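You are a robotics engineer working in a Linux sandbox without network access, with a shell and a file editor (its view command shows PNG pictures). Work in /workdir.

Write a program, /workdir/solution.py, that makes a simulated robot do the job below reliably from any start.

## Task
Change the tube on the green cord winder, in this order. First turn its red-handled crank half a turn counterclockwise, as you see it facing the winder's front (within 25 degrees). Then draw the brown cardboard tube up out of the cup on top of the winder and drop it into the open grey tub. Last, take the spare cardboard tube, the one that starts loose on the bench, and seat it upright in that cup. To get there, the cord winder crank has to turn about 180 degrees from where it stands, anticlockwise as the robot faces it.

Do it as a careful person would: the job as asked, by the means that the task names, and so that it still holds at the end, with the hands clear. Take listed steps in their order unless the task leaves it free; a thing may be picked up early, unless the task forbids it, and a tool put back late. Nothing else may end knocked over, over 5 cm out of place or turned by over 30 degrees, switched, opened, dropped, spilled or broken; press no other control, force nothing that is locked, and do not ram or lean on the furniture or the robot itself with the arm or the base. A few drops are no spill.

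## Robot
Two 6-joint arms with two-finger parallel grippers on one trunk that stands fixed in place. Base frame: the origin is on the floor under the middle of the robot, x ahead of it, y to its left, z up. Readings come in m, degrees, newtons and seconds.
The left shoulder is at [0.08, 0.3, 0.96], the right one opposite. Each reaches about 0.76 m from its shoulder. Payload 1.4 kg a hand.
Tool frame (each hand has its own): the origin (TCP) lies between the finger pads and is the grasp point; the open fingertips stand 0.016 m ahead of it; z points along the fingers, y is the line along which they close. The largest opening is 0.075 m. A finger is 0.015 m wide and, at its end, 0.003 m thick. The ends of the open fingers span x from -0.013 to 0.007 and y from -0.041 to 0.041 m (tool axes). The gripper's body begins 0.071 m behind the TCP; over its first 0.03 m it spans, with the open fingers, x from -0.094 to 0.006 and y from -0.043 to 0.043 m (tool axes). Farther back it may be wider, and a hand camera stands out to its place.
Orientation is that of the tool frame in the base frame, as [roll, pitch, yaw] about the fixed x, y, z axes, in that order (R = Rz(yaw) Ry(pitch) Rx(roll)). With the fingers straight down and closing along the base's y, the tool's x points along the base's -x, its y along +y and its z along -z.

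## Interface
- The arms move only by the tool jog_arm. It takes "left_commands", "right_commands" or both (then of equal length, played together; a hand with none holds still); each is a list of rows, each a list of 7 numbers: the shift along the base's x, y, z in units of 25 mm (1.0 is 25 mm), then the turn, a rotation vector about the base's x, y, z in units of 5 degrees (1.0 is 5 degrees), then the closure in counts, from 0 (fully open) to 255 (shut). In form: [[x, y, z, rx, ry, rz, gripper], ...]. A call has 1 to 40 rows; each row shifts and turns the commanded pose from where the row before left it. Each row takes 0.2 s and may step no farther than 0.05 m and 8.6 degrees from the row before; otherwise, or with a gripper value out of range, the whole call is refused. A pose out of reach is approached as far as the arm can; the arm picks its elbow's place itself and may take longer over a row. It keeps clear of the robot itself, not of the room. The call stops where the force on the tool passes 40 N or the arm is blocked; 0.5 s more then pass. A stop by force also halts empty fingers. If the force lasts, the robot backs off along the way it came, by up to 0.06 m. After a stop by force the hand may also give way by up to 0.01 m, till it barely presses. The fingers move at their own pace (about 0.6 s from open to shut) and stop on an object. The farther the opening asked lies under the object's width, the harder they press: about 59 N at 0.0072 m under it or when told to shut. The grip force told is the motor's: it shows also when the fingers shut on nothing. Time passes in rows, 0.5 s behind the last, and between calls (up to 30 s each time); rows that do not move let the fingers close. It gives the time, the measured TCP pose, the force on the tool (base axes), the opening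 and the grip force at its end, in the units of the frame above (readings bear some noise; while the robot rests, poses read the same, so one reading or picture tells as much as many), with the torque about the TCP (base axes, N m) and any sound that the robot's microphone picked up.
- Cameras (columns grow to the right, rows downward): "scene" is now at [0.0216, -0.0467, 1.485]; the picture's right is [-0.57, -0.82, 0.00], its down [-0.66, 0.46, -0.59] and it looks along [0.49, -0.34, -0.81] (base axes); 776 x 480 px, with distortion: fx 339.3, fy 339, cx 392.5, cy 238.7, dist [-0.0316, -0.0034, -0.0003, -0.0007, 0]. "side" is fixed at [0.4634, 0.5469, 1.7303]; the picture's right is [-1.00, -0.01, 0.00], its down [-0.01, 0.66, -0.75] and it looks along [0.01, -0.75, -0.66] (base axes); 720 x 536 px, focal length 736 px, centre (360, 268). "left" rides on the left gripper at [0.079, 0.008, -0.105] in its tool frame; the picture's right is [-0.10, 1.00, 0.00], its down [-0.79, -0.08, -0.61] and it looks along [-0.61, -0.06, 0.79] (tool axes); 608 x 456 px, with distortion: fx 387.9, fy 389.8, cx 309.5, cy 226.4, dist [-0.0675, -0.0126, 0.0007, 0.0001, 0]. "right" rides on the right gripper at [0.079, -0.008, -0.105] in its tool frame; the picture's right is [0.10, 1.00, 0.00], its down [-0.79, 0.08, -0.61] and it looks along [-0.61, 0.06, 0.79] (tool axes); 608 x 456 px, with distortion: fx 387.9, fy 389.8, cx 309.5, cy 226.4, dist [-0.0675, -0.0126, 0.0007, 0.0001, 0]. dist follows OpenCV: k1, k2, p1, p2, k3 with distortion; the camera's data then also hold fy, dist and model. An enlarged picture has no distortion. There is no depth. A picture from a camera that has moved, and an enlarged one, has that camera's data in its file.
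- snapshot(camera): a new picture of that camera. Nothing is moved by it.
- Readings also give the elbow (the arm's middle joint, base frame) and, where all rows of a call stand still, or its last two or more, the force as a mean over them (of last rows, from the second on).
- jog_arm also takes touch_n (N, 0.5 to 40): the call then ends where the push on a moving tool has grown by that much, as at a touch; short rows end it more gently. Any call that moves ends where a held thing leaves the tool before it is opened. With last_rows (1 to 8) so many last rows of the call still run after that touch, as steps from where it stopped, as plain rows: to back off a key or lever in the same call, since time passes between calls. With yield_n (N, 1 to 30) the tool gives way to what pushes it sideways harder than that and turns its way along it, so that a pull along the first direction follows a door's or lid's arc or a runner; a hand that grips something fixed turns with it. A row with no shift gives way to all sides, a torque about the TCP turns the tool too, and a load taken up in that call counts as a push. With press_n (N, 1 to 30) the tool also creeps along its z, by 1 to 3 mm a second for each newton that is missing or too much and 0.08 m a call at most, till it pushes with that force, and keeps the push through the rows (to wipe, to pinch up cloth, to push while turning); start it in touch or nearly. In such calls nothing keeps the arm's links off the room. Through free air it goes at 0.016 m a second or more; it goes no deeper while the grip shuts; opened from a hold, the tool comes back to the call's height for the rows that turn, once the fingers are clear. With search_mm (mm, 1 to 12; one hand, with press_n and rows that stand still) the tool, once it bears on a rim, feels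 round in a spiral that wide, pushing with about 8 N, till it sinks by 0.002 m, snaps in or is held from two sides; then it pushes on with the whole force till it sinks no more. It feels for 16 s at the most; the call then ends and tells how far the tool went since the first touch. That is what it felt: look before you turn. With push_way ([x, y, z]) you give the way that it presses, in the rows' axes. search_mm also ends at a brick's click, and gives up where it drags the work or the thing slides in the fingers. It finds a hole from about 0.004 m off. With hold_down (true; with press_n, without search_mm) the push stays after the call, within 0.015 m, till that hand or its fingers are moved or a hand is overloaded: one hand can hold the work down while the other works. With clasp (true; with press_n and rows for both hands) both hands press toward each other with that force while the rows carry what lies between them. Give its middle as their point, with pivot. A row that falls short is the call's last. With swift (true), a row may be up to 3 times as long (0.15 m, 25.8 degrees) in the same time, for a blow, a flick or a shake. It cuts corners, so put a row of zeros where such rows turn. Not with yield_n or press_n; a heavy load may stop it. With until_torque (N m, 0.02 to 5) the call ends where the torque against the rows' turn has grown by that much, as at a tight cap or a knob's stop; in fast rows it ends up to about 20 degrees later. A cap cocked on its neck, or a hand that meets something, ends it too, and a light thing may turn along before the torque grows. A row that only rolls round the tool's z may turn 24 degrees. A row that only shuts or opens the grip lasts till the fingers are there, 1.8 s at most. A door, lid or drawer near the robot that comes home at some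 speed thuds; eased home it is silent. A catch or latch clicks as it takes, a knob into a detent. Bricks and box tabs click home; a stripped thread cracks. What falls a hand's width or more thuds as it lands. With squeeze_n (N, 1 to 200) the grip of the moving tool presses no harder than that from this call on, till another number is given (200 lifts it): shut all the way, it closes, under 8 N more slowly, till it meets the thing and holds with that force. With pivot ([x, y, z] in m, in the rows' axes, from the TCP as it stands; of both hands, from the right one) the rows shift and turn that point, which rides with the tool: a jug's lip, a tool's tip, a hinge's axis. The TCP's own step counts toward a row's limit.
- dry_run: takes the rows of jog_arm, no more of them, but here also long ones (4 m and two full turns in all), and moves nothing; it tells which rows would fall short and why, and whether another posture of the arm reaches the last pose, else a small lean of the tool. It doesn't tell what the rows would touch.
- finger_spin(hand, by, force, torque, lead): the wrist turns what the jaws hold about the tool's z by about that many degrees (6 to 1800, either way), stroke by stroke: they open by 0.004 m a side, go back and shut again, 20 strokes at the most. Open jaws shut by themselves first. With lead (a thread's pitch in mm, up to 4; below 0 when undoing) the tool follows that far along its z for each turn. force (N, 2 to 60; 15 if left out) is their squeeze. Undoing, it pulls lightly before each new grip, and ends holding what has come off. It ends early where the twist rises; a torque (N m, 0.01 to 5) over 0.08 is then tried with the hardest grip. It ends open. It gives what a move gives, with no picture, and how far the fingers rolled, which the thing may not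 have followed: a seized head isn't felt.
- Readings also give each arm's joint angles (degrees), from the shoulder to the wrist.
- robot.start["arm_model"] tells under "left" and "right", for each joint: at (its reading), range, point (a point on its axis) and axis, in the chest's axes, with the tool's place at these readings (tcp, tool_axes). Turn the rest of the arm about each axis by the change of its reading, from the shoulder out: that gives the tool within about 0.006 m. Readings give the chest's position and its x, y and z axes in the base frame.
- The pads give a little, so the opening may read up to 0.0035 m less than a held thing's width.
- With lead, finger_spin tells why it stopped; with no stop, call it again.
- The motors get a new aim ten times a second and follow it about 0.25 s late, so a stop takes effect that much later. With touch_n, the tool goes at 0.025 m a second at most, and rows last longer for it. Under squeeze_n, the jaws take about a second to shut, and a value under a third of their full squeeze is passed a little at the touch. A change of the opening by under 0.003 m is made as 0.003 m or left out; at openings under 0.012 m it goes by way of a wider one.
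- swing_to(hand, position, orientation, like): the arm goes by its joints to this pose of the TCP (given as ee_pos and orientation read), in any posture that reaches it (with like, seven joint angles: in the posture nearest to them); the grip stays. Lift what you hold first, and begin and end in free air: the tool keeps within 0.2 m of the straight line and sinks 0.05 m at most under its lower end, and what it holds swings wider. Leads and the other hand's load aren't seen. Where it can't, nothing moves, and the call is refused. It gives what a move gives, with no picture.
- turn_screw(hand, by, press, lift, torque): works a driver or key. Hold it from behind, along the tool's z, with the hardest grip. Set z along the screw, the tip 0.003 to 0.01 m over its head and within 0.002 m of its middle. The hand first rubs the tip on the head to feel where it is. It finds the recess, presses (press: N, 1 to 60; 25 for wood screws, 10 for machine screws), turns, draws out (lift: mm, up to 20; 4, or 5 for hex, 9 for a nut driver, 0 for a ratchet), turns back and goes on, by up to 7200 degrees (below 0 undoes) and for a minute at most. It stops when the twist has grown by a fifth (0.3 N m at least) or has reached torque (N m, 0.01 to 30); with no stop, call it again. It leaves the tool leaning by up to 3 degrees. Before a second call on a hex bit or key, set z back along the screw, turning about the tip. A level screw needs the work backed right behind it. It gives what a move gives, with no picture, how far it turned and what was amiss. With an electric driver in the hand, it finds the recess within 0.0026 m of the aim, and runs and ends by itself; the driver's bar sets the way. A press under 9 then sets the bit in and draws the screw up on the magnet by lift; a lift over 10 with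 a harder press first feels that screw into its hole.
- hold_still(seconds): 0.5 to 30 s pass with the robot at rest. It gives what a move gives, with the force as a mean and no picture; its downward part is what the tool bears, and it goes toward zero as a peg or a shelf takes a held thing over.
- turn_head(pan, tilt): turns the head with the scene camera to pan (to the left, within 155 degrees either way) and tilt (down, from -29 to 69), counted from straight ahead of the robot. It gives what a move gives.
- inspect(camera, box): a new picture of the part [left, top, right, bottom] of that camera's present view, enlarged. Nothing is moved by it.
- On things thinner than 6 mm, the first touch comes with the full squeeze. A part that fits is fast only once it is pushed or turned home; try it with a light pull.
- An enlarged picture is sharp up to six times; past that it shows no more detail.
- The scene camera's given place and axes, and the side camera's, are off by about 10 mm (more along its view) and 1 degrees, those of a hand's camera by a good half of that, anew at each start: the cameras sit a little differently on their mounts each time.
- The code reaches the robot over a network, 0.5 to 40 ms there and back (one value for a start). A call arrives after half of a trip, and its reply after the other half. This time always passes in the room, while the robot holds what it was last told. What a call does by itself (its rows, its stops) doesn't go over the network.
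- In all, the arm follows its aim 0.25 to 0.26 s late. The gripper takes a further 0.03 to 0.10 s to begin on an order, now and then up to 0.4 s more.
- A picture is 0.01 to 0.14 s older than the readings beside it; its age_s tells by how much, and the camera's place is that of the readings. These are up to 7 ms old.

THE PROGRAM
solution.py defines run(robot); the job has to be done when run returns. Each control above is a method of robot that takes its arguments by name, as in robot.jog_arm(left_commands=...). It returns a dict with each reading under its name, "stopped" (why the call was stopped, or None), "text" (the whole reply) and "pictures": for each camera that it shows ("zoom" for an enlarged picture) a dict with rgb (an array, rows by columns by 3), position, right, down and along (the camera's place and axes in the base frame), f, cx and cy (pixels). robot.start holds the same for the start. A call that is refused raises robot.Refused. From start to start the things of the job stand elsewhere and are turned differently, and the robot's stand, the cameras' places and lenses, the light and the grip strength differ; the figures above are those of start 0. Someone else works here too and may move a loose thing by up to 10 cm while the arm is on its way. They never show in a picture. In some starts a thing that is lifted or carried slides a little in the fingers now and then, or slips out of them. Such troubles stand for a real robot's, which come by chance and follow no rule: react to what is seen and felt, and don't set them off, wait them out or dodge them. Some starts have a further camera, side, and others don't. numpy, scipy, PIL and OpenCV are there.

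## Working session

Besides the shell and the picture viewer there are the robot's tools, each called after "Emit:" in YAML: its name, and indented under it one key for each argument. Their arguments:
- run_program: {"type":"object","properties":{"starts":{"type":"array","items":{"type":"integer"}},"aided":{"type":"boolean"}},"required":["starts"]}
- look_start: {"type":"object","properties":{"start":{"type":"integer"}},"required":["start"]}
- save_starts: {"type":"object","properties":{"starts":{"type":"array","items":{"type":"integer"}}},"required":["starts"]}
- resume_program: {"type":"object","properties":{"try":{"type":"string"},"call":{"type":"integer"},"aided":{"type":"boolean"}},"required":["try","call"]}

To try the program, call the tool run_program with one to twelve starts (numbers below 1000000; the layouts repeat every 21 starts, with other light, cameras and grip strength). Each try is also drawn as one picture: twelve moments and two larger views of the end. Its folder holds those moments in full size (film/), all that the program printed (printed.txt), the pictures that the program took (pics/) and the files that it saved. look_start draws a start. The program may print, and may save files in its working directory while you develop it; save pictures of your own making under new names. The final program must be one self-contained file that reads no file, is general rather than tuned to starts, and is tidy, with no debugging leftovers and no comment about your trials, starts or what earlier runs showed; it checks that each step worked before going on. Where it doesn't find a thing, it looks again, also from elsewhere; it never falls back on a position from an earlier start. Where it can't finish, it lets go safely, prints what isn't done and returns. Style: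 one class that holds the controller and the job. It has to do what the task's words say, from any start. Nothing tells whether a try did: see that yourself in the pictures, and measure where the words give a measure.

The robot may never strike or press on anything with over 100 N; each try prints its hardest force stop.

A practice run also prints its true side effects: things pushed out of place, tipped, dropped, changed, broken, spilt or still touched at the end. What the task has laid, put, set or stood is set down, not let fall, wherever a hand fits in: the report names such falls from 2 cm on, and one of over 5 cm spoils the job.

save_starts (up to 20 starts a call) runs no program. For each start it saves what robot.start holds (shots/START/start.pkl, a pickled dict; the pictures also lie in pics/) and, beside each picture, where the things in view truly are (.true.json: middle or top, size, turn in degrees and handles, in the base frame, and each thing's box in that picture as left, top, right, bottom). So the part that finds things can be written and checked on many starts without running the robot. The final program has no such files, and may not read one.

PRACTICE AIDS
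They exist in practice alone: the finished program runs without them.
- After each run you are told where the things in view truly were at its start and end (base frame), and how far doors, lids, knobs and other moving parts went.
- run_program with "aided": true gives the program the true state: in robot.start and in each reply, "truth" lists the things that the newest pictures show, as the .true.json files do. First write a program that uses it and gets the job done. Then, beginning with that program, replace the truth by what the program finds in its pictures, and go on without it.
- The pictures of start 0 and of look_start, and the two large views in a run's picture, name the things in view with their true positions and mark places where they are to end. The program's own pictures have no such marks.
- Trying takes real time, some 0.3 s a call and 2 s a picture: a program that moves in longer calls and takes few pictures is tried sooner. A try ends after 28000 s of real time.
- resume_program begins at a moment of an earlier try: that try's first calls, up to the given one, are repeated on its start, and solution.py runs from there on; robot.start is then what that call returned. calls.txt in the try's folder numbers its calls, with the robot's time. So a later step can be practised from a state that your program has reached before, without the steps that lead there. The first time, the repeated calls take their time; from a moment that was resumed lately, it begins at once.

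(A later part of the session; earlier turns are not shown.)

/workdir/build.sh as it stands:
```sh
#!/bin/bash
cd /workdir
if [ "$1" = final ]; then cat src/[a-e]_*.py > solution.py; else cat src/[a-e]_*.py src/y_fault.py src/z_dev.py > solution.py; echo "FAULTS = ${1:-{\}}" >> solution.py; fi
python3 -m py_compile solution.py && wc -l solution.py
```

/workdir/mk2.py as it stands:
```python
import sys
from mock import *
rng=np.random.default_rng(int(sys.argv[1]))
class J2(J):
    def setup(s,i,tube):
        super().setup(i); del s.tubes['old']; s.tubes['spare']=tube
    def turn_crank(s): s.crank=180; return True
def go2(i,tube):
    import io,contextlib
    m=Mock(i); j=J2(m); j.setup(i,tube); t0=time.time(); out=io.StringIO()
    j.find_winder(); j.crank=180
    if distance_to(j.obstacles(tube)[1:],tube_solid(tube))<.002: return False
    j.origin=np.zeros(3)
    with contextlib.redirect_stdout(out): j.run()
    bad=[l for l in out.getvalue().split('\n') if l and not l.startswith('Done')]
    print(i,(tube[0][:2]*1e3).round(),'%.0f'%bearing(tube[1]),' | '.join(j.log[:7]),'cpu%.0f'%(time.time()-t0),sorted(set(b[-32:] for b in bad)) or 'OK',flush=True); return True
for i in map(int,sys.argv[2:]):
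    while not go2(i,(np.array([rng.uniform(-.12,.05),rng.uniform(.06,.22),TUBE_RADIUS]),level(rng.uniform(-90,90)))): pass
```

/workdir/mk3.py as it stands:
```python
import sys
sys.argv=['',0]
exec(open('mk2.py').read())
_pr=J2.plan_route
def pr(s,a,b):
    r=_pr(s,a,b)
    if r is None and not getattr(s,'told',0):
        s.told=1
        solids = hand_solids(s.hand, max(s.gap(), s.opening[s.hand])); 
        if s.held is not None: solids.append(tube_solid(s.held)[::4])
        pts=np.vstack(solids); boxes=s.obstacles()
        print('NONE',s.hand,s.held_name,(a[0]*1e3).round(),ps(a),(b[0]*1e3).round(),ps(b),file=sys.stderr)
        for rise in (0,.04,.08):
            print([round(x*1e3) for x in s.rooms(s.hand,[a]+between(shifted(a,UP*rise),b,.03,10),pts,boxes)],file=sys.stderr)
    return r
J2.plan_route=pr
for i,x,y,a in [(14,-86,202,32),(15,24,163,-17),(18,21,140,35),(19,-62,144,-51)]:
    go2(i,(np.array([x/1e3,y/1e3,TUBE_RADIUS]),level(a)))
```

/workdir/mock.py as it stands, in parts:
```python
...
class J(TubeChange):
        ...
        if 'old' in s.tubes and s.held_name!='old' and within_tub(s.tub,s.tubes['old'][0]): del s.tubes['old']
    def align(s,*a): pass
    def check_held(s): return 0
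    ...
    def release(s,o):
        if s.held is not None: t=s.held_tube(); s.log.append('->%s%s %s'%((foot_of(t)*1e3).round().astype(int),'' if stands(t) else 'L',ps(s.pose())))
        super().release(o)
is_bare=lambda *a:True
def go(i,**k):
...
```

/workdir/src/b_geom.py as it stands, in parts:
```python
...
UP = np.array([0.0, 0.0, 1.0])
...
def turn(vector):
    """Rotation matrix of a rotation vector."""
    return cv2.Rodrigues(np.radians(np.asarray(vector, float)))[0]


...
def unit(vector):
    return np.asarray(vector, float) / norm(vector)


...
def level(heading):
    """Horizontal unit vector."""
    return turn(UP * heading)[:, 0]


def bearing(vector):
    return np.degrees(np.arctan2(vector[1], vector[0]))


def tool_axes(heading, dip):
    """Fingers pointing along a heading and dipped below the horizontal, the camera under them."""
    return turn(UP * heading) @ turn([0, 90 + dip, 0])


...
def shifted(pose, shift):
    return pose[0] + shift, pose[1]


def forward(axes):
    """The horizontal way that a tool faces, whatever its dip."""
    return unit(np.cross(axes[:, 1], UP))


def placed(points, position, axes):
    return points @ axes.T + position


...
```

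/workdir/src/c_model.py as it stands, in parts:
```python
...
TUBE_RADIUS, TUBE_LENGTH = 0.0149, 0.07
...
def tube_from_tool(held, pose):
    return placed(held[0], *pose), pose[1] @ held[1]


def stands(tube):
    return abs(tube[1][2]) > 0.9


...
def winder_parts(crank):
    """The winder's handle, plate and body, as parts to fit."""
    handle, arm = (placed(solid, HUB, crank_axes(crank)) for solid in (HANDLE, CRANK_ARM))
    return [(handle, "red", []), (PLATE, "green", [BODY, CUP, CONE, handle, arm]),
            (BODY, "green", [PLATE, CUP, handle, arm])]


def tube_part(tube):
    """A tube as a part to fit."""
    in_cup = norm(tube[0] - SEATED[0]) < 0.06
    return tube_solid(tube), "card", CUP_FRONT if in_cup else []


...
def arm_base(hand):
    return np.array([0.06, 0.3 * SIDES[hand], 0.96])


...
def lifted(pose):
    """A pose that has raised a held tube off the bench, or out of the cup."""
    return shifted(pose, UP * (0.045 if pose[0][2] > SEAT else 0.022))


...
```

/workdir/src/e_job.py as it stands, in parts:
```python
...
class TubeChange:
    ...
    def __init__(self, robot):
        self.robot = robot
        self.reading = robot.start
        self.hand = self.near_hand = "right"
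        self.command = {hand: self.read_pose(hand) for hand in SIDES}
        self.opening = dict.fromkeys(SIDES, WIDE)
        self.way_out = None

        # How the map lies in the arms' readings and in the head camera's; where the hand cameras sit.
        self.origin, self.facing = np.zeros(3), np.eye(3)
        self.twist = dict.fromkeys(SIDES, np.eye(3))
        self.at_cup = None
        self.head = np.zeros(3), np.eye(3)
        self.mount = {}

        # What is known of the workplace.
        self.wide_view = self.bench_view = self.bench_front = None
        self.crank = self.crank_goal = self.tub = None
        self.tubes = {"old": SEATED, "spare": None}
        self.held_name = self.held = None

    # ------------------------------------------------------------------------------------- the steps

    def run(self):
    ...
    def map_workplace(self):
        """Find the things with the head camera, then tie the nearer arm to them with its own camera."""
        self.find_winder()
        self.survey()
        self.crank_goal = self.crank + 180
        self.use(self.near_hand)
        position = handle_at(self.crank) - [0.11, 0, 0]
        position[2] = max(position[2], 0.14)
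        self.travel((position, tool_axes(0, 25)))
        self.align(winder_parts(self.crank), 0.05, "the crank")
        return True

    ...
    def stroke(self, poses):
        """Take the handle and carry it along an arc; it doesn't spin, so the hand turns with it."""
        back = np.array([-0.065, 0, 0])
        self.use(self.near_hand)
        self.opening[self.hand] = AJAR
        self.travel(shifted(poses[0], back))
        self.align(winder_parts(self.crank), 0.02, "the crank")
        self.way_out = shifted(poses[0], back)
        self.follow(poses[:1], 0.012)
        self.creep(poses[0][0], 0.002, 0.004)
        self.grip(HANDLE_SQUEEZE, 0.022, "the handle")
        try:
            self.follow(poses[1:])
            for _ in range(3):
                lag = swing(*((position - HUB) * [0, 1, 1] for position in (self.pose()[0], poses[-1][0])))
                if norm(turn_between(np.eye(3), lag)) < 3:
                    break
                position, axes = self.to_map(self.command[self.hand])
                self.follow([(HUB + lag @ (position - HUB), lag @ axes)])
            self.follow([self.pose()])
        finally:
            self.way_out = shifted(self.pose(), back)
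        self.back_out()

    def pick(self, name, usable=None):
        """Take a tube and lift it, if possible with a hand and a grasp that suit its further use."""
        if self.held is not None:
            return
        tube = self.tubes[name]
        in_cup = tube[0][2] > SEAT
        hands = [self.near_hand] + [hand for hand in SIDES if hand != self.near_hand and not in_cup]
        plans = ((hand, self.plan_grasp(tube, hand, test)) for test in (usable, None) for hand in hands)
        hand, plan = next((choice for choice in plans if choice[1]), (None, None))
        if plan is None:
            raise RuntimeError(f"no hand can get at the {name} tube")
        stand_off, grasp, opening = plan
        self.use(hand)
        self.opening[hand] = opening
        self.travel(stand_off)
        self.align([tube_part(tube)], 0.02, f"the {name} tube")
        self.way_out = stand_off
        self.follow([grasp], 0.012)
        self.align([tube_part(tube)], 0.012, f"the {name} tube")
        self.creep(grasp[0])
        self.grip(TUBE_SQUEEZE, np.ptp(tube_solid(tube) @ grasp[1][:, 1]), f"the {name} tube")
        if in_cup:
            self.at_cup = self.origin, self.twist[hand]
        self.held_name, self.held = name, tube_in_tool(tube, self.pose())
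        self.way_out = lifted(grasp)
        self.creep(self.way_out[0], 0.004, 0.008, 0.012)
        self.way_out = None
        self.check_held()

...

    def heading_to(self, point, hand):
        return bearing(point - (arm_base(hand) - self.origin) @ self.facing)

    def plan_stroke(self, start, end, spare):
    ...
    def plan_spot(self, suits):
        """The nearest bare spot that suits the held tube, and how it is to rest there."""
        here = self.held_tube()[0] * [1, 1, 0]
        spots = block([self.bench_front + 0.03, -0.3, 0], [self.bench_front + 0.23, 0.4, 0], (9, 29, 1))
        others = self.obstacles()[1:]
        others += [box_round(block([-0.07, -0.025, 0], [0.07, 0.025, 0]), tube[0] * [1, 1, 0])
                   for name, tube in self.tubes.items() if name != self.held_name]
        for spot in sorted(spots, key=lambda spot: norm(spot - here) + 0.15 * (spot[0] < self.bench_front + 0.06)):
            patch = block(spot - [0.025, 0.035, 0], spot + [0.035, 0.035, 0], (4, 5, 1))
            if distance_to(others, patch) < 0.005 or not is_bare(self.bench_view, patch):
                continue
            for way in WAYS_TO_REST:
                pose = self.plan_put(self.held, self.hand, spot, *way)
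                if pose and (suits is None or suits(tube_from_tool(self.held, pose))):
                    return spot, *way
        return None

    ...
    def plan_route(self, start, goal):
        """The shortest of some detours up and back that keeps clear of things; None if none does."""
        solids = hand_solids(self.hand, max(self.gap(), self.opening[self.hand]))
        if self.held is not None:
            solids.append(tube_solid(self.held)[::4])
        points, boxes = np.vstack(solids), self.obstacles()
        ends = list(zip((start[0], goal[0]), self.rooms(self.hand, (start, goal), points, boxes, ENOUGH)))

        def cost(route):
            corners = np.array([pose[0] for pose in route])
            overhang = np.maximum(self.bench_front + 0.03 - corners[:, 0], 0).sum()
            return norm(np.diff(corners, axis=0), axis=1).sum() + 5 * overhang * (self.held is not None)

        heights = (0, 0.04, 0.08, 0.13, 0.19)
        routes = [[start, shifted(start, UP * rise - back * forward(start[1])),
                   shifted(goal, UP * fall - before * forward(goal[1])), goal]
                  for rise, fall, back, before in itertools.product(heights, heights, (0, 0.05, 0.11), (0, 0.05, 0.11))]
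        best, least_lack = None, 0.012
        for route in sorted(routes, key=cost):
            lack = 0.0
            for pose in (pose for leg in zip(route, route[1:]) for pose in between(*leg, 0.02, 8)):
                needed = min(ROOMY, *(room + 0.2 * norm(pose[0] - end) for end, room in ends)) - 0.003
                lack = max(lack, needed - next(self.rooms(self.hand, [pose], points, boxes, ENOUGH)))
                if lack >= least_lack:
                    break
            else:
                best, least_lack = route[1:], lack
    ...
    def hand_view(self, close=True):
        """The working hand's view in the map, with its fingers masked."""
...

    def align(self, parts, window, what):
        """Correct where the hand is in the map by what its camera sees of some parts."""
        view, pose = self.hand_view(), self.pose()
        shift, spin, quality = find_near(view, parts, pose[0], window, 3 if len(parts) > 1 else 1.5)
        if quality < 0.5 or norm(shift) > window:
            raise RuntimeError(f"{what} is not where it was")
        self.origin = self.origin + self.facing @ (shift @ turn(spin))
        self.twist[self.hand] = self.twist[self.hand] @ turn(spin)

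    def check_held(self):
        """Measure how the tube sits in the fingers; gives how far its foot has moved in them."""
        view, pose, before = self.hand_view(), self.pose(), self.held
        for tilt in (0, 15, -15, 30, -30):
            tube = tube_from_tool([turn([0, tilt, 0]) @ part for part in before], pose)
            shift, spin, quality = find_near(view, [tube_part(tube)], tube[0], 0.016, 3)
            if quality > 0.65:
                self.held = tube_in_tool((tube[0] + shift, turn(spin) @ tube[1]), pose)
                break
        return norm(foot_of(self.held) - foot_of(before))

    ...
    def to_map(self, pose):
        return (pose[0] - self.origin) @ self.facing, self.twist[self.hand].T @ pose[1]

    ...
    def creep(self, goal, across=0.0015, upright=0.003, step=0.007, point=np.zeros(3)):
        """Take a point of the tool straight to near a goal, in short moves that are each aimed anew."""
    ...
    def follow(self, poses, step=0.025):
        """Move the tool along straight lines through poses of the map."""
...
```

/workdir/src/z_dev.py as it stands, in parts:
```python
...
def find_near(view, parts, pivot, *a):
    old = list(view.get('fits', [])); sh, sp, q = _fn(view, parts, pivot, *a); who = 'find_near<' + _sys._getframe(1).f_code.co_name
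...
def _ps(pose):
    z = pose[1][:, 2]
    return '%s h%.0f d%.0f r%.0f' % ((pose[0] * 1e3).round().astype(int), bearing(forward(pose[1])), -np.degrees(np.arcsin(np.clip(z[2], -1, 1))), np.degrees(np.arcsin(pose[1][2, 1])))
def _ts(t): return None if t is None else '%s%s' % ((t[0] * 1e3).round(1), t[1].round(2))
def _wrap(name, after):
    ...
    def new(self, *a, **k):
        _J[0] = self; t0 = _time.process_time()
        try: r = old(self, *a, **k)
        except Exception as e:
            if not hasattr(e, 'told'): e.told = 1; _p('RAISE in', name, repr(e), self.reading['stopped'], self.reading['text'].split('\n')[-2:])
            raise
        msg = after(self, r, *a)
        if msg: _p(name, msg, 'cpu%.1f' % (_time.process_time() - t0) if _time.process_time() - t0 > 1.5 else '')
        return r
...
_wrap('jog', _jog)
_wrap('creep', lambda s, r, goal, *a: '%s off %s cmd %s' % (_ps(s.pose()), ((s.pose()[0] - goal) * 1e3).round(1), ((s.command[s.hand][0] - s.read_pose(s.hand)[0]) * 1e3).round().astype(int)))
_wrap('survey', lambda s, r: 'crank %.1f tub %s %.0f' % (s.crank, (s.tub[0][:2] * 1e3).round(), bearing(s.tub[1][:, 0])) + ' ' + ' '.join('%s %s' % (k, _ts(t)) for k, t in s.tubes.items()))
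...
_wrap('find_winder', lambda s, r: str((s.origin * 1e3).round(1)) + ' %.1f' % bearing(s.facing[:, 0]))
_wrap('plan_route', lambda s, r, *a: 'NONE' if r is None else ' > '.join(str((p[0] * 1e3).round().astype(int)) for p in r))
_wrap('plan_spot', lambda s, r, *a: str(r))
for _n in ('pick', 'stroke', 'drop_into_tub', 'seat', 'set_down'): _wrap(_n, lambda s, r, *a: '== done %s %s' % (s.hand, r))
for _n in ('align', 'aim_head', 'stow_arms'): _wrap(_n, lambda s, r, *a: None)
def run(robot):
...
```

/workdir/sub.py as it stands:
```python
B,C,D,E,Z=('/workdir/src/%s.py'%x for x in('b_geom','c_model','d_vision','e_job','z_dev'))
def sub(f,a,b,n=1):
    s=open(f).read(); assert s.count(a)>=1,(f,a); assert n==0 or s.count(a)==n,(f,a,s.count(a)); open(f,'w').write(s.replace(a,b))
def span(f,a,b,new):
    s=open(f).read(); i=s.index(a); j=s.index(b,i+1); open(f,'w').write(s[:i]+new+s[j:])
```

```bash
cd /workdir && cat > p5.py <<'EOF'
from sub import *
sub(E,'''        best, least_lack = None, 0.012
''','''        hub = (self.to_map((arm_base(self.hand), np.eye(3)))[0] + 0.32 * level(self.heading_to(goal[0], self.hand))
               + UP * 0.03)
        routes += [[start, shifted(start, UP * rise), (hub, start[1]), (hub, goal[1]), shifted(goal, UP * fall), goal]
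                   for rise, fall in itertools.product(heights, heights)]
        best, least_lack = None, 0.012
''')
s=open('mock.py').read()
s=s.replace("        super().release(o)\n","        n=s.held_name; super().release(o)\n        if n and s.tubes[n][0][2]<.04: t=s.tubes[n]; s.tubes[n]=(np.r_[t[0][:2],.035],UP) if stands(t) else (np.r_[t[0][:2],TUBE_RADIUS],unit(t[1]*[1,1,0]))\n")
open('mock.py','w').write(s)
EOF
python3 p5.py; (OMP_NUM_THREADS=1 timeout 550 python3 mk2.py 1 0 1 2 3 4 5 6 7 8 9 > a.txt &  OMP_NUM_THREADS=1 timeout 550 python3 mk2.py 2 10 11 12 13 14 15 16 17 18 19 > b.txt; wait); cat a.txt b.txt | cut -c1-200 | awk '{ if ($NF=="OK" && $1!=5 && $1!=10 && $1!=12 && $1!=18 && $1!=19) print $1,$(NF-1),$NF; else print}'
```

```text
0 [-33. 212.] -64  cpu1 ['Not done: seating the spare tube', 'o hand can get at the spare tube']
1 cpu14 OK
2 cpu9 OK
3 cpu3 OK
4 cpu11 OK
5 [-72. 138.] 87 r:sE h-3 d50 | ->[-130  156   13]L h28 d35 | r:s h-62 d90 | ->[  0   0 157] h5 d-0 cpu8 OK
6 [ 43. 176.] 7  cpu1 ['Not done: seating the spare tube', 'o hand can get at the spare tube']
7 [-73.  86.] 85  cpu7 ['Not done: seating the spare tube', 'o hand can get at the spare tube']
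8 cpu10 OK
9 cpu5 OK
10 [-76. 108.] 57 r:sE h-33 d30 | ->[-107 -110   13]L h9 d35 | r:s h-81 d90 | ->[  0   0 157] h15 d-0 cpu9 OK
11 cpu2 OK
12 [ -8. 150.] -63 l:s h-63 d50 | ->[-43 185  13]L h-81 d50 cpu24 ['Not done: seating the spare tube', 'ere is no clear way for the hand']
13 cpu4 OK
14 cpu2 OK
15 cpu4 OK
16 [-32. 155.] 65  cpu2 ['Not done: seating the spare tube', 'o hand can get at the spare tube']
17 cpu5 OK
18 [ 21. 140.] 35 r:s h35 d50 | ->[-86 149  69] h144 d136 | r:s h29 d30 | ->[  0   0 157] h11 d30 cpu8 OK
19 [-62. 144.] -51 r:s h-51 d40 | ->[ 54 139  18]L h18 d44 cpu16 ['Not done: seating the spare tube', 'ere is no clear way for the hand']<string>:1297: UserWarning: Gimbal lock detected. Setting third angle to zero since it is not possible to uniquely determine all angles.
<string>:1308: UserWarning: Gimbal lock detected. Setting third angle to zero since it is not possible to uniquely determine all angles.
<string>:1297: UserWarning: Gimbal lock detected. Setting third angle to zero since it is not possible to uniquely determine all angles.
<string>:1308: UserWarning: Gimbal lock detected. Setting third angle to zero since it is not possible to uniquely determine all angles.
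```

```bash
cd /workdir && sed -i 's/\[(14,-86,202,32),(15,24,163,-17),(18,21,140,35),(19,-62,144,-51)\]/[(12,-8,150,-63),(19,-62,144,-51)]/; s/pts,boxes)\]/pts,boxes,.018)]/' mk3.py && OMP_NUM_THREADS=1 python3 mk3.py
```

```text
12 [ -8. 150.] -63 l:s h-63 d50 | ->[-43 185  13]L h-81 d50 cpu21 ['Not done: seating the spare tube', 'ere is no clear way for the hand']
19 [-62. 144.] -51 r:s h-51 d40 | ->[ 54 139  18]L h18 d44 cpu14 ['Not done: seating the spare tube', 'ere is no clear way for the hand']NONE left spare [ -7. 148.  45.] h-63 d50 [-120.  121.   55.] h-153 d140
[18, -1000, -1000, -1000, -1000, -1000, -1000, -1000, 13, 14, 16, 19, 22]
[18, -1000, -1000, -1000, -1000, -1000, -1000, -1000, 19, 24, 23, 22, 22]
[18, -1000, -1000, -1000, -1000, -1000, -1000, -1000, -1000, 26, 29, 25, 22]
NONE right spare [-61. 142.  45.] h-51 d40 [-94. 155.  55.] h139 d130
[19, 20, 21, -1000, -1000, -1000, -1000, -1000, -1000, -1000, -1000, -1000, -1000, -1000, -1000, -1000, -1000, 20, 22]
[19, 32, 33, -1000, -1000, -1000, -1000, -1000, -1000, -1000, -1000, -1000, -1000, -1000, -1000, -1000, -1000, 22, 22]
[19, -1000, -1000, -1000, -1000, -1000, -1000, -1000, -1000, -1000, -1000, -1000, -1000, -1000, -1000, -1000, -1000, 24, 22]
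```

```bash
cd /workdir && cat > p6.py <<'EOF'
from sub import *
span(E,'        hub = (self.to_map','        best, least_lack = None','''        heading = self.heading_to(goal[0], self.hand)
        hub = self.shoulder(self.hand) + 0.32 * level(heading) + UP * 0.03
        routes += [[start, shifted(start, UP * rise), (hub, start[1]), (hub, tool_axes(heading, 60)), (hub, goal[1]),
                    shifted(goal, UP * fall), goal] for rise, fall in itertools.product(heights, heights)]
''')
sub(E,'''    def heading_to(self, point, hand):
        return bearing(point - (arm_base(hand) - self.origin) @ self.facing)
''','''    def shoulder(self, hand):
        return (arm_base(hand) - self.origin) @ self.facing

    def heading_to(self, point, hand):
        return bearing(point - self.shoulder(hand))
''')
sub(E,'"""The shortest of some detours up and back that keeps clear of things; None if none does."""','''"""The shortest of some detours that keeps clear of things; None if none does.

        They lead up and back, or by way of a hub near the shoulder where the wrist is free to turn.
        """''')
# closed-loop approach, and trust in the head camera's second look
span(E,'    def align(self','    def check_held(self','''    def align(self, parts, window):
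        """Correct where the hand is in the map by what its camera sees of some parts; False if it can't."""
        view, pose = self.hand_view(), self.pose()
        shift, spin, quality = find_near(view, parts, pose[0], window, 3 if len(parts) > 1 else 1.5)
        if quality < 0.5 or norm(shift) > window:
            return False
        self.origin = self.origin + self.facing @ (shift @ turn(spin))
        self.twist[self.hand] = self.twist[self.hand] @ turn(spin)
        return True

    def align_on_crank(self, window):
        if not self.align(winder_parts(self.crank), window):
            raise RuntimeError("the crank is not where it was")

    def align_on_tube(self, tube, window):
        """Go on without the hand's camera only where a second look from the head has found the tube again."""
        if not self.align([tube_part(tube)], window) and norm(tube[0] - self.missed_at) > 0.005:
            self.missed_at = tube[0]
            raise RuntimeError("the tube is not where it was")

''')
sub(E,'self.align(winder_parts(self.crank), 0.05, "the crank")','self.align_on_crank(0.05)')
sub(E,'self.align(winder_parts(self.crank), 0.02, "the crank")','self.align_on_crank(0.02)')
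sub(E,'self.align([tube_part(tube)], 0.02, f"the {name} tube")','self.align_on_tube(tube, 0.02)')
sub(E,'self.align([tube_part(tube)], 0.012, f"the {name} tube")','self.align_on_tube(tube, 0.012)')
sub(E,'        self.follow([grasp], 0.012)\n','        self.creep(grasp[0], 0.004, 0.008, 0.012)\n')
sub(E,'        self.held_name = self.held = None\n\n    # ----','        self.held_name = self.held = None\n        self.missed_at = np.full(3, np.inf)\n\n    # ----')
s=open('mock.py').read().replace("def align(s,*a): pass","def align(s,*a): return True"); open('mock.py','w').write(s)
EOF
python3 p6.py; OMP_NUM_THREADS=1 python3 mk3.py 2>&1 | cut -c1-200; (OMP_NUM_THREADS=1 python3 mock.py 0 1 2 3 4 5 6 7 8 9 10 > a.txt & OMP_NUM_THREADS=1 python3 mock.py 11 12 13 14 15 16 17 18 19 20 > b.txt; wait); cat a.txt b.txt | sed 's/stroke r[-0-9]* d[0-9]* | //g' | cut -c1-210
```

```text
NONE left spare [ -7. 148.  45.] h-63 d50 [-120.  121.   55.] h-153 d140
[18, -1000, -1000, -1000, -1000, -1000, -1000, -1000, 13, 14, 16, 19, 22]
[18, -1000, -1000, -1000, -1000, -1000, -1000, -1000, 19, 24, 23, 22, 22]
[18, -1000, -1000, -1000, -1000, -1000, -1000, -1000, -1000, 26, 29, 25, 22]
12 [ -8. 150.] -63 l:s h-63 d50 | ->[-43 185  13]L h-81 d50 cpu21 ['Not done: seating the spare tube', 'ere is no clear way for the hand']
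19 [-62. 144.] -51 r:s h-51 d40 | ->[-88 150  68] h139 d130 | r:s h24 d30 | ->[  0   0 157] h5 d30 cpu3 OK
0 r:o h5 d30 | ->[ 65 178  16] h27 d30 | r:s h24 d30 | ->[  0   0 157] h5 d30 t91 cpu2 
1 r:o h5 d30 | ->[ 82 287  34] h29 d20 | r:s h21 d30 | ->[  0   0 157] h5 d30 t93 cpu3 
2 r:s h-11 d24 | ->[-63 150  -2] h32 d24 | r:o h18 d15 | ->[-83 277  33] h41 d10 | r:s h26 d21 | ->[  0   0 157] h18 d17 t129 cpu4 
3 r:o h5 d30 | ->[ 70 321  53] h30 d10 | r:s h-2 d30 | ->[  0   0 157] h5 d30 t94 cpu4 
4 r:o h15 d27 | ->[ 58 279  70]L h34 d-0 | r:s h29 d30 | ->[  0   0 157] h15 d30 t100 cpu6 
5 r:o h11 d30 | ->[ 69 283  34] h33 d20 | r:s h14 d30 | ->[  0   0 157] h11 d30 t94 cpu3 
6 r:o h15 d27 | ->[-71 306  34] h42 d20 | r:s h15 d30 | ->[  0   0 157] h15 d30 t101 cpu2 
7 r:o h11 d30 | ->[ 62 289  34] h33 d20 | r:s h32 d30 | ->[  0   0 157] h11 d30 t95 cpu3 
8 r:o h15 d27 | ->[ 52 318  70]L h37 d-0 | r:s h34 d30 | ->[  0   0 157] h15 d30 t100 cpu2 
9 r:o h10 d30 | ->[-63 150  -2] h26 d30 | l:o h-34 d30 | ->[ 90 291  34] h-17 d20 | r:s h9 d27 | ->[  0   0 157] h10 d27 t120 cpu11 
10 r:o h15 d27 | ->[ 54 247  52] h32 d10 | r:s h21 d30 | ->[  0   0 157] h15 d30 t99 cpu4 
11 r:s h-18 d10 | ->[-63 150  -2] h17 d10 | r:o h5 d30 | ->[ 39 210  64] h19 d30 | r:s h23 d30 | ->[  0   0 157] h5 d30 t111 cpu7 
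12 r:s h3 d27 | ->[-63 150  -2] h39 d27 | r:o h10 d30 | ->[-72 253  18] h41 d40 | r:s h39 d30 | ->[  0   0 157] h16 d30 t121 cpu5 
13 r:s h-16 d21 | ->[-63 150  -2] h24 d21 | r:o h15 d27 | ->[ 36 180  34] h34 d20 | r:s h24 d30 | ->[  0   0 157] h15 d30 t122 cpu5 
14 r:o h10 d30 | ->[ 36 273  34] h37 d20 | r:s h32 d30 | ->[  0   0 157] h16 d30 t97 cpu3 
15 r:o h15 d27 | ->[-51 315  34] h41 d20 | r:s h-15 d30 | ->[  0   0 157] h15 d30 t101 cpu5 
16 r:o h10 d30 | ->[-74 268  16] h36 d30 | r:s h25 d24 | ->[  0   0 157] h10 d24 t97 cpu3 
17 r:o h10 d30 | ->[-41 347  34] h40 d20 | r:s h-1 d27 | ->[  0   0 157] h10 d27 t99 cpu8 
18 r:o h11 d30 | ->[-57 281  16] h39 d30 | r:s h-2 d30 | ->[  0   0 157] h11 d30 t95 cpu2 
19 r:o h5 d30 | ->[ -4 258  16] h24 d30 | r:s h25 d30 | ->[  0   0 157] h5 d30 t91 cpu2 
20 r:o h15 d27 | ->[-63 250  -2] h-2 d27 | l:o h-21 d30 | ->[ 57 252  16] h-17 d30 | r:s h32 d30 | ->[  0   0 157] h15 d30 t122 cpu10 <string>:1315: UserWarning: Gimbal lock detected. Setting third angle to zero since it is not possible to uniquely determine all angles.
<string>:1326: UserWarning: Gimbal lock detected. Setting third angle to zero since it is not possible to uniquely determine all angles.
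```

```bash
cd /workdir && cat > p7.py <<'EOF'
from sub import *
sub(E,'''                if pose and (suits is None or suits(tube_from_tool(self.held, pose))):
''','''                if (pose and (suits is None or suits(tube_from_tool(self.held, pose)))
                        and self.plan_route(self.pose(), lifted(pose))):
''')
sub(Z,"self.reading['text'].split('\\n')[-2:])","[l for l in self.reading['text'].split('\\n') if 'reach' in l])")
sub(Z,"for _n in ('align', 'aim_head'","for _n in ('align_on_tube', 'align_on_crank', 'aim_head'")
sub(Z,"-np.degrees(np.arcsin(np.clip(z[2], -1, 1)))","np.degrees(np.arctan2(-z[2], z @ forward(pose[1])))")
sub(Z,"_wrap('plan_route', lambda s, r, *a: 'NONE' if r is None else","_wrap('plan_route', lambda s, r, *a: None if _sys._getframe(2).f_code.co_name != 'travel' else 'NONE' if r is None else")
sub(Z,"((s.pose()[0] - goal) * 1e3).round(1)","((placed(a[3] if len(a) > 3 else np.zeros(3), *s.pose()) - goal) * 1e3).round(1)")
EOF
python3 p7.py; OMP_NUM_THREADS=1 python3 mk3.py 2>/dev/null | cut -c1-200; ./build.sh "{0:[('slip','old','travel',.5)], 3:[('slip','spare','travel',.5)], 5:[('slip','spare','travel',.15)], 7:[('slip','old','travel',.25)], 9:[('slip','spare','travel',.25)], 13:[('slip','spare','travel',.5)]}"
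```

```text
12 [ -8. 150.] -63 l:s h-63 d50 | ->[-140  123   13]L h-40 d50 | r:s h140 d100 | ->[  0   0 157] h4 d10 cpu6 OK
19 [-62. 144.] -51 r:s h-51 d40 | ->[-88 150  68] h139 d130 | r:s h24 d30 | ->[  0   0 157] h5 d30 cpu3 OK
1460 solution.py
```

Emit:
run_program:
  starts: [0,3,5,7,9,13]
  aided: true

```text
start 0: the program ran to its end; ended at 104 s after 67 calls; force stops 0; side effects: cord core was dropped, not set down; picture: runs/015_start0/film.png
truly, at the start (base frame, m): cord winder crank middle [0.511, -0.25, 0.997], turned to -0.0 degrees (shut 0.0, open 360.0); cardboard core middle [0.59, -0.25, 1.051], turned 180.0 degrees; tag tub middle [0.655, -0.072, 0.89], turned 109.0 degrees; cardboard core middle [0.548, -0.084, 0.895], turned -82.0 degrees; cord winder cup seat top [0.59, -0.25, 1.015], turned -90.0 degrees; cord winder cup middle [0.59, -0.25, 1.021], turned to -0.0 degrees (shut 0.0, open 360.0); bare screen middle [0.7, 0.3, 0.871], turned -90.0 degrees; cone of draw cord middle [0.716, -0.25, 0.933], turned -180.0 degrees; ticket printer clear key middle [0.699, -0.589, 0.928], slid to -0.0 (shut 0.0, open 0.002); ticket printer seven key middle [0.713, -0.589, 0.941], slid to -0.0 (shut 0.0, open 0.002); ticket printer zero key middle [0.699, -0.61, 0.928], slid to -0.0 (shut 0.0, open 0.002); ticket printer four key middle [0.727, -0.589, 0.954], slid to -0.0 (shut 0.0, open 0.002); ticket printer eight key middle [0.713, -0.61, 0.941], slid to -0.0 (shut 0.0, open 0.002); ticket printer ok key middle [0.699, -0.631, 0.928], slid to -0.0 (shut 0.0, open 0.002)
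truly, at the end (base frame, m): cord winder crank middle [0.511, -0.25, 0.933], turned to -180.5 degrees (shut 0.0, open 360.0); cardboard core middle [0.67, -0.177, 0.887], turned 102.0 degrees; tag tub middle [0.655, -0.072, 0.89], turned 109.0 degrees; cardboard core middle [0.548, -0.084, 0.895], turned -82.0 degrees; cord winder cup seat top [0.59, -0.25, 1.015], turned 88.0 degrees; cord winder cup middle [0.59, -0.25, 1.021], turned to -541.6 degrees (shut 0.0, open 360.0)
truly, parts that move: cord winder crank turns from 0 (shut) to 360 (open) degrees: -0 at the start, -180.5 to -0 on the way, -180.5 at the end; cord winder cup turns from 0 (shut) to 360 (open) degrees: -0 at the start, -541.6 to -0 on the way, -541.6 at the end; ticket printer clear key slides from 0 (shut) to 2 (open) mm: -0 at the start, -0 to -0 on the way, -0 at the end; ticket printer seven key slides from 0 (shut) to 2 (open) mm: -0 at the start, -0 to -0 on the way, -0 at the end; ticket printer zero key slides from 0 (shut) to 2 (open) mm: -0 at the start, -0 to -0 on the way, -0 at the end; ticket printer four key slides from 0 (shut) to 2 (open) mm: -0 at the start, -0 to -0 on the way, -0 at the end; ticket printer eight key slides from 0 (shut) to 2 (open) mm: -0 at the start, -0 to -0 on the way, -0 at the end; ticket printer ok key slides from 0 (shut) to 2 (open) mm: -0 at the start, -0 to -0 on the way, -0 at the end
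Done: drawing the arms back
Done: finding the things
Done: turning the crank
Looking again: the tube slipped out of the fingers
Looking again: no hand can get at the old tube
Looking again: no hand can get at the old tube
Looking again: no hand can get at the old tube
Looking again: no hand can get at the old tube
Looking again: no hand can get at the old tube
Looking again: no hand can get at the old tube
Looking again: no hand can get at the old tube
Looking again: no hand can get at the old tube
Looking again: no hand can get at the old tube
Not done: dropping the old tube into the tub; seating the spare tube

start 3: the program ran to its end; ended at 211 s after 171 calls; force stops 0; side effects: none; picture: runs/015_start3/film.png
truly, at the start (base frame, m): cord winder crank middle [0.561, -0.25, 0.997], turned to -0.0 degrees (shut 0.0, open 360.0); cardboard core middle [0.64, -0.25, 1.051], turned 180.0 degrees; tag tub middle [0.7, 0.065, 0.89], turned -154.0 degrees; cardboard core middle [0.631, -0.121, 0.895], turned 40.0 degrees; cord winder cup seat top [0.64, -0.25, 1.015], turned -90.0 degrees; cord winder cup middle [0.64, -0.25, 1.021], turned to -0.0 degrees (shut 0.0, open 360.0); bare screen middle [0.75, 0.3, 0.871], turned -90.0 degrees; cone of draw cord middle [0.79, -0.274, 0.933], turned 180.0 degrees
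truly, at the end (base frame, m): cord winder crank middle [0.561, -0.25, 0.933], turned to -179.8 degrees (shut 0.0, open 360.0); cardboard core middle [0.7, 0.065, 0.899], turned 23.0 degrees; tag tub middle [0.7, 0.065, 0.89], turned -154.0 degrees; cardboard core middle [0.64, -0.249, 1.051], turned 135.0 degrees; cord winder cup seat top [0.64, -0.25, 1.015], turned 91.0 degrees; cord winder cup middle [0.64, -0.25, 1.021], turned to -539.4 degrees (shut 0.0, open 360.0)
truly, parts that move: cord winder crank turns from 0 (shut) to 360 (open) degrees: -0 at the start, -179.8 to -0 on the way, -179.8 at the end; cord winder cup turns from 0 (shut) to 360 (open) degrees: -0 at the start, -539.4 to -0 on the way, -539.4 at the end; ticket printer clear key slides from 0 (shut) to 2 (open) mm: -0 at the start, -0 to -0 on the way, -0 at the end; ticket printer seven key slides from 0 (shut) to 2 (open) mm: -0 at the start, -0 to -0 on the way, -0 at the end; ticket printer four key slides from 0 (shut) to 2 (open) mm: -0 at the start, -0 to -0 on the way, -0 at the end; ticket printer one key slides from 0 (shut) to 2 (open) mm: -0 at the start, -0 to -0 on the way, -0 at the end; ticket printer zero key slides from 0 (shut) to 2 (open) mm: -0 at the start, -0 to -0 on the way, -0 at the end; ticket printer eight key slides from 0 (shut) to 2 (open) mm: -0 at the start, -0 to -0 on the way, -0 at the end
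Done: drawing the arms back
Done: finding the things
Done: turning the crank
Done: dropping the old tube into the tub
Looking again: the tube slipped out of the fingers
Looking again: the tube did not go into the cup
Done: seating the spare tube

start 5: the program ran to its end; ended at 167 s after 129 calls; force stops 0; side effects: none; picture: runs/015_start5/film.png
truly, at the start (base frame, m): cord winder crank middle [0.511, -0.2, 0.997], turned to -0.0 degrees (shut 0.0, open 360.0); cardboard core middle [0.59, -0.2, 1.051], turned 180.0 degrees; tag tub middle [0.664, 0.086, 0.89], turned 170.0 degrees; cardboard core middle [0.545, -0.063, 0.895], turned -160.0 degrees; cord winder cup seat top [0.59, -0.2, 1.015], turned -90.0 degrees; cord winder cup middle [0.59, -0.2, 1.021], turned to -0.0 degrees (shut 0.0, open 360.0); bare screen middle [0.7, 0.35, 0.871], turned -90.0 degrees; cone of draw cord middle [0.74, -0.146, 0.932], turned 180.0 degrees; ticket printer clear key middle [0.699, -0.539, 0.928], slid to -0.0 (shut 0.0, open 0.002); ticket printer seven key middle [0.713, -0.539, 0.941], slid to -0.0 (shut 0.0, open 0.002); ticket printer zero key middle [0.699, -0.56, 0.928], slid to -0.0 (shut 0.0, open 0.002); ticket printer eight key middle [0.713, -0.56, 0.941], slid to -0.0 (shut 0.0, open 0.002); ticket printer four key middle [0.727, -0.539, 0.954], slid to -0.0 (shut 0.0, open 0.002); ticket printer ok key middle [0.699, -0.581, 0.928], slid to -0.0 (shut 0.0, open 0.002); ticket printer five key middle [0.727, -0.56, 0.954], slid to -0.0 (shut 0.0, open 0.002); ticket printer nine key middle [0.713, -0.581, 0.941], slid to -0.0 (shut 0.0, open 0.002)
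truly, at the end (base frame, m): cord winder crank middle [0.511, -0.2, 0.933], turned to -180.7 degrees (shut 0.0, open 360.0); cardboard core middle [0.668, 0.082, 0.899], turned 17.0 degrees; tag tub middle [0.664, 0.086, 0.89], turned 170.0 degrees; cardboard core middle [0.589, -0.2, 1.051], turned -170.0 degrees; cord winder cup seat top [0.59, -0.2, 1.015], turned 88.0 degrees; cord winder cup middle [0.59, -0.2, 1.021], turned to -542.1 degrees (shut 0.0, open 360.0); ticket printer clear key middle [0.699, -0.539, 0.928], slid to -0.0 (shut 0.0, open 0.002); ticket printer zero key middle [0.699, -0.56, 0.928], slid to -0.0 (shut 0.0, open 0.002); ticket printer seven key middle [0.713, -0.539, 0.941], slid to -0.0 (shut 0.0, open 0.002)
truly, parts that move: cord winder crank turns from 0 (shut) to 360 (open) degrees: -0 at the start, -180.9 to -0 on the way, -180.7 at the end; cord winder cup turns from 0 (shut) to 360 (open) degrees: -0 at the start, -542.6 to -0 on the way, -542.1 at the end; ticket printer clear key slides from 0 (shut) to 2 (open) mm: -0 at the start, -0 to -0 on the way, -0 at the end; ticket printer seven key slides from 0 (shut) to 2 (open) mm: -0 at the start, -0 to -0 on the way, -0 at the end; ticket printer zero key slides from 0 (shut) to 2 (open) mm: -0 at the start, -0 to -0 on the way, -0 at the end; ticket printer eight key slides from 0 (shut) to 2 (open) mm: -0 at the start, -0 to -0 on the way, -0 at the end; ticket printer four key slides from 0 (shut) to 2 (open) mm: -0 at the start, -0 to -0 on the way, -0 at the end; ticket printer ok key slides from 0 (shut) to 2 (open) mm: -0 at the start, -0 to -0 on the way, -0 at the end
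Done: drawing the arms back
Done: finding the things
Done: turning the crank
Done: dropping the old tube into the tub
Looking again: the tube slipped out of the fingers
Done: seating the spare tube

start 7: the program ran to its end; ended at 172 s after 132 calls; force stops 0; side effects: none; picture: runs/015_start7/film.png
truly, at the start (base frame, m): cord winder crank middle [0.511, -0.2, 0.997], turned to -0.0 degrees (shut 0.0, open 360.0); cardboard core middle [0.59, -0.2, 1.051], turned 180.0 degrees; tag tub middle [0.657, 0.092, 0.89], turned 34.0 degrees; cardboard core middle [0.466, -0.047, 0.895], turned 99.0 degrees; cord winder cup seat top [0.59, -0.2, 1.015], turned -90.0 degrees; cord winder cup middle [0.59, -0.2, 1.021], turned to -0.0 degrees (shut 0.0, open 360.0); bare screen middle [0.7, 0.35, 0.871], turned -90.0 degrees; cone of draw cord middle [0.74, -0.151, 0.933], turned 180.0 degrees; ticket printer clear key middle [0.699, -0.539, 0.928], slid to -0.0 (shut 0.0, open 0.002); ticket printer seven key middle [0.713, -0.539, 0.941], slid to -0.0 (shut 0.0, open 0.002); ticket printer zero key middle [0.699, -0.56, 0.928], slid to -0.0 (shut 0.0, open 0.002); ticket printer eight key middle [0.713, -0.56, 0.941], slid to -0.0 (shut 0.0, open 0.002); ticket printer four key middle [0.727, -0.539, 0.954], slid to -0.0 (shut 0.0, open 0.002); ticket printer ok key middle [0.699, -0.581, 0.928], slid to -0.0 (shut 0.0, open 0.002); ticket printer five key middle [0.727, -0.56, 0.954], slid to -0.0 (shut 0.0, open 0.002); ticket printer nine key middle [0.713, -0.581, 0.941], slid to -0.0 (shut 0.0, open 0.002)
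truly, at the end (base frame, m): cord winder crank middle [0.511, -0.2, 0.933], turned to -179.2 degrees (shut 0.0, open 360.0); cardboard core middle [0.646, -0.002, 0.874], turned 127.0 degrees; tag tub middle [0.657, 0.092, 0.89], turned 34.0 degrees; cardboard core middle [0.466, -0.047, 0.895], turned 99.0 degrees; cord winder cup seat top [0.59, -0.2, 1.015], turned 93.0 degrees; cord winder cup middle [0.59, -0.2, 1.021], turned to -537.5 degrees (shut 0.0, open 360.0); ticket printer clear key middle [0.699, -0.539, 0.928], slid to -0.0 (shut 0.0, open 0.002); ticket printer zero key middle [0.699, -0.56, 0.928], slid to -0.0 (shut 0.0, open 0.002)
truly, parts that move: cord winder crank turns from 0 (shut) to 360 (open) degrees: -0 at the start, -179.2 to -0 on the way, -179.2 at the end; cord winder cup turns from 0 (shut) to 360 (open) degrees: -0 at the start, -537.5 to -0 on the way, -537.5 at the end; ticket printer clear key slides from 0 (shut) to 2 (open) mm: -0 at the start, -0 to -0 on the way, -0 at the end; ticket printer seven key slides from 0 (shut) to 2 (open) mm: -0 at the start, -0 to -0 on the way, -0 at the end; ticket printer zero key slides from 0 (shut) to 2 (open) mm: -0 at the start, -0 to -0 on the way, -0 at the end; ticket printer eight key slides from 0 (shut) to 2 (open) mm: -0 at the start, -0 to -0 on the way, -0 at the end; ticket printer four key slides from 0 (shut) to 2 (open) mm: -0 at the start, -0 to -0 on the way, -0 at the end; ticket printer ok key slides from 0 (shut) to 2 (open) mm: -0 at the start, -0 to -0 on the way, -0 at the end
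Done: drawing the arms back
Done: finding the things
Done: turning the crank
Looking again: the tube slipped out of the fingers
Looking again: no hand can get at the old tube
Looking again: no hand can get at the old tube
Looking again: no hand can get at the old tube
Looking again: no hand can get at the old tube
Looking again: no hand can get at the old tube
Looking again: no hand can get at the old tube
Looking again: no hand can get at the old tube
Looking again: no hand can get at the old tube
Looking again: no hand can get at the old tube
Not done: dropping the old tube into the tub; seating the spare tube

start 9: the program ran to its end; ended at 216 s after 158 calls; force stops 0; side effects: none; picture: runs/015_start9/film.png
truly, at the start (base frame, m): cord winder crank middle [0.561, -0.2, 0.997], turned to -0.0 degrees (shut 0.0, open 360.0); cardboard core middle [0.64, -0.2, 1.051], turned 180.0 degrees; tag tub middle [0.747, 0.086, 0.89], turned 119.0 degrees; cardboard core middle [0.707, -0.051, 0.895], turned 17.0 degrees; cord winder cup seat top [0.64, -0.2, 1.015], turned -90.0 degrees; cord winder cup middle [0.64, -0.2, 1.021], turned to -0.0 degrees (shut 0.0, open 360.0); bare screen middle [0.75, 0.35, 0.871], turned -90.0 degrees; cone of draw cord middle [0.79, -0.178, 0.933], turned -180.0 degrees; ticket printer clear key middle [0.749, -0.539, 0.928], slid to -0.0 (shut 0.0, open 0.002); ticket printer zero key middle [0.749, -0.56, 0.928], slid to -0.0 (shut 0.0, open 0.002); ticket printer seven key middle [0.763, -0.539, 0.941], slid to -0.0 (shut 0.0, open 0.002)
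truly, at the end (base frame, m): cord winder crank middle [0.561, -0.2, 0.933], turned to -179.6 degrees (shut 0.0, open 360.0); cardboard core middle [0.732, 0.086, 0.899], turned 31.0 degrees; tag tub middle [0.747, 0.086, 0.89], turned 118.0 degrees; cardboard core middle [0.642, -0.2, 1.051], turned 25.0 degrees; cord winder cup seat top [0.64, -0.2, 1.015], turned 91.0 degrees; cord winder cup middle [0.64, -0.2, 1.021], turned to -538.9 degrees (shut 0.0, open 360.0)
truly, parts that move: cord winder crank turns from 0 (shut) to 360 (open) degrees: -0 at the start, -179.6 to -0 on the way, -179.6 at the end; cord winder cup turns from 0 (shut) to 360 (open) degrees: -0 at the start, -538.9 to -0 on the way, -538.9 at the end; ticket printer clear key slides from 0 (shut) to 2 (open) mm: -0 at the start, -0 to -0 on the way, -0 at the end; ticket printer zero key slides from 0 (shut) to 2 (open) mm: -0 at the start, -0 to -0 on the way, -0 at the end; ticket printer seven key slides from 0 (shut) to 2 (open) mm: -0 at the start, -0 to -0 on the way, -0 at the end; ticket printer four key slides from 0 (shut) to 2 (open) mm: -0 at the start, -0 to -0 on the way, -0 at the end; ticket printer one key slides from 0 (shut) to 2 (open) mm: -0 at the start, -0 to -0 on the way, -0 at the end; ticket printer eight key slides from 0 (shut) to 2 (open) mm: -0 at the start, -0 to -0 on the way, -0 at the end
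Done: drawing the arms back
Done: finding the things
Done: turning the crank
Done: dropping the old tube into the tub
Looking again: the tube slipped out of the fingers
Done: seating the spare tube

start 13: the program ran to its end; ended at 184 s after 146 calls; force stops 0; side effects: none; picture: runs/015_start13/film.png
truly, at the start (base frame, m): cord winder crank middle [0.561, -0.15, 0.997], turned to -0.0 degrees (shut 0.0, open 360.0); cardboard core middle [0.64, -0.15, 1.051], turned 180.0 degrees; tag tub middle [0.694, 0.039, 0.89], turned -179.0 degrees; cardboard core middle [0.557, -0.076, 0.895], turned 127.0 degrees; cord winder cup seat top [0.64, -0.15, 1.015], turned -90.0 degrees; cord winder cup middle [0.64, -0.15, 1.021], turned to -0.0 degrees (shut 0.0, open 360.0); bare screen middle [0.75, 0.4, 0.871], turned -90.0 degrees; ticket printer clear key middle [0.749, -0.489, 0.928], slid to -0.0 (shut 0.0, open 0.002); ticket printer zero key middle [0.749, -0.51, 0.928], slid to -0.0 (shut 0.0, open 0.002); ticket printer seven key middle [0.763, -0.489, 0.941], slid to -0.0 (shut 0.0, open 0.002); ticket printer ok key middle [0.749, -0.531, 0.928], slid to -0.0 (shut 0.0, open 0.002); ticket printer eight key middle [0.763, -0.51, 0.941], slid to -0.0 (shut 0.0, open 0.002); ticket printer four key middle [0.777, -0.489, 0.954], slid to -0.0 (shut 0.0, open 0.002); cone of draw cord middle [0.79, -0.124, 0.933], turned -180.0 degrees; ticket printer nine key middle [0.763, -0.531, 0.941], slid to -0.0 (shut 0.0, open 0.002); ticket printer five key middle [0.777, -0.51, 0.954], slid to -0.0 (shut 0.0, open 0.002)
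truly, at the end (base frame, m): cord winder crank middle [0.561, -0.151, 0.933], turned to -181.7 degrees (shut 0.0, open 360.0); cardboard core middle [0.722, 0.057, 0.879], turned -55.0 degrees; tag tub middle [0.694, 0.039, 0.89], turned -179.0 degrees; cardboard core middle [0.64, -0.149, 1.051], turned 176.0 degrees; cord winder cup seat top [0.64, -0.15, 1.015], turned 85.0 degrees; cord winder cup middle [0.64, -0.15, 1.021], turned to -545.1 degrees (shut 0.0, open 360.0)
truly, parts that move: cord winder crank turns from 0 (shut) to 360 (open) degrees: -0 at the start, -181.7 to -0 on the way, -181.7 at the end; cord winder cup turns from 0 (shut) to 360 (open) degrees: -0 at the start, -545.1 to -0 on the way, -545.1 at the end; ticket printer clear key slides from 0 (shut) to 2 (open) mm: -0 at the start, -0 to -0 on the way, -0 at the end; ticket printer zero key slides from 0 (shut) to 2 (open) mm: -0 at the start, -0 to -0 on the way, -0 at the end; ticket printer seven key slides from 0 (shut) to 2 (open) mm: -0 at the start, -0 to -0 on the way, -0 at the end; ticket printer ok key slides from 0 (shut) to 2 (open) mm: -0 at the start, -0 to -0 on the way, -0 at the end; ticket printer eight key slides from 0 (shut) to 2 (open) mm: -0 at the start, -0 to -0 on the way, -0 at the end; ticket printer four key slides from 0 (shut) to 2 (open) mm: -0 at the start, -0 to -0 on the way, -0 at the end
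Done: drawing the arms back
Done: finding the things
Looking again: the held thing left the tool
Done: turning the crank
Done: dropping the old tube into the tub
Done: seating the spare tube
```

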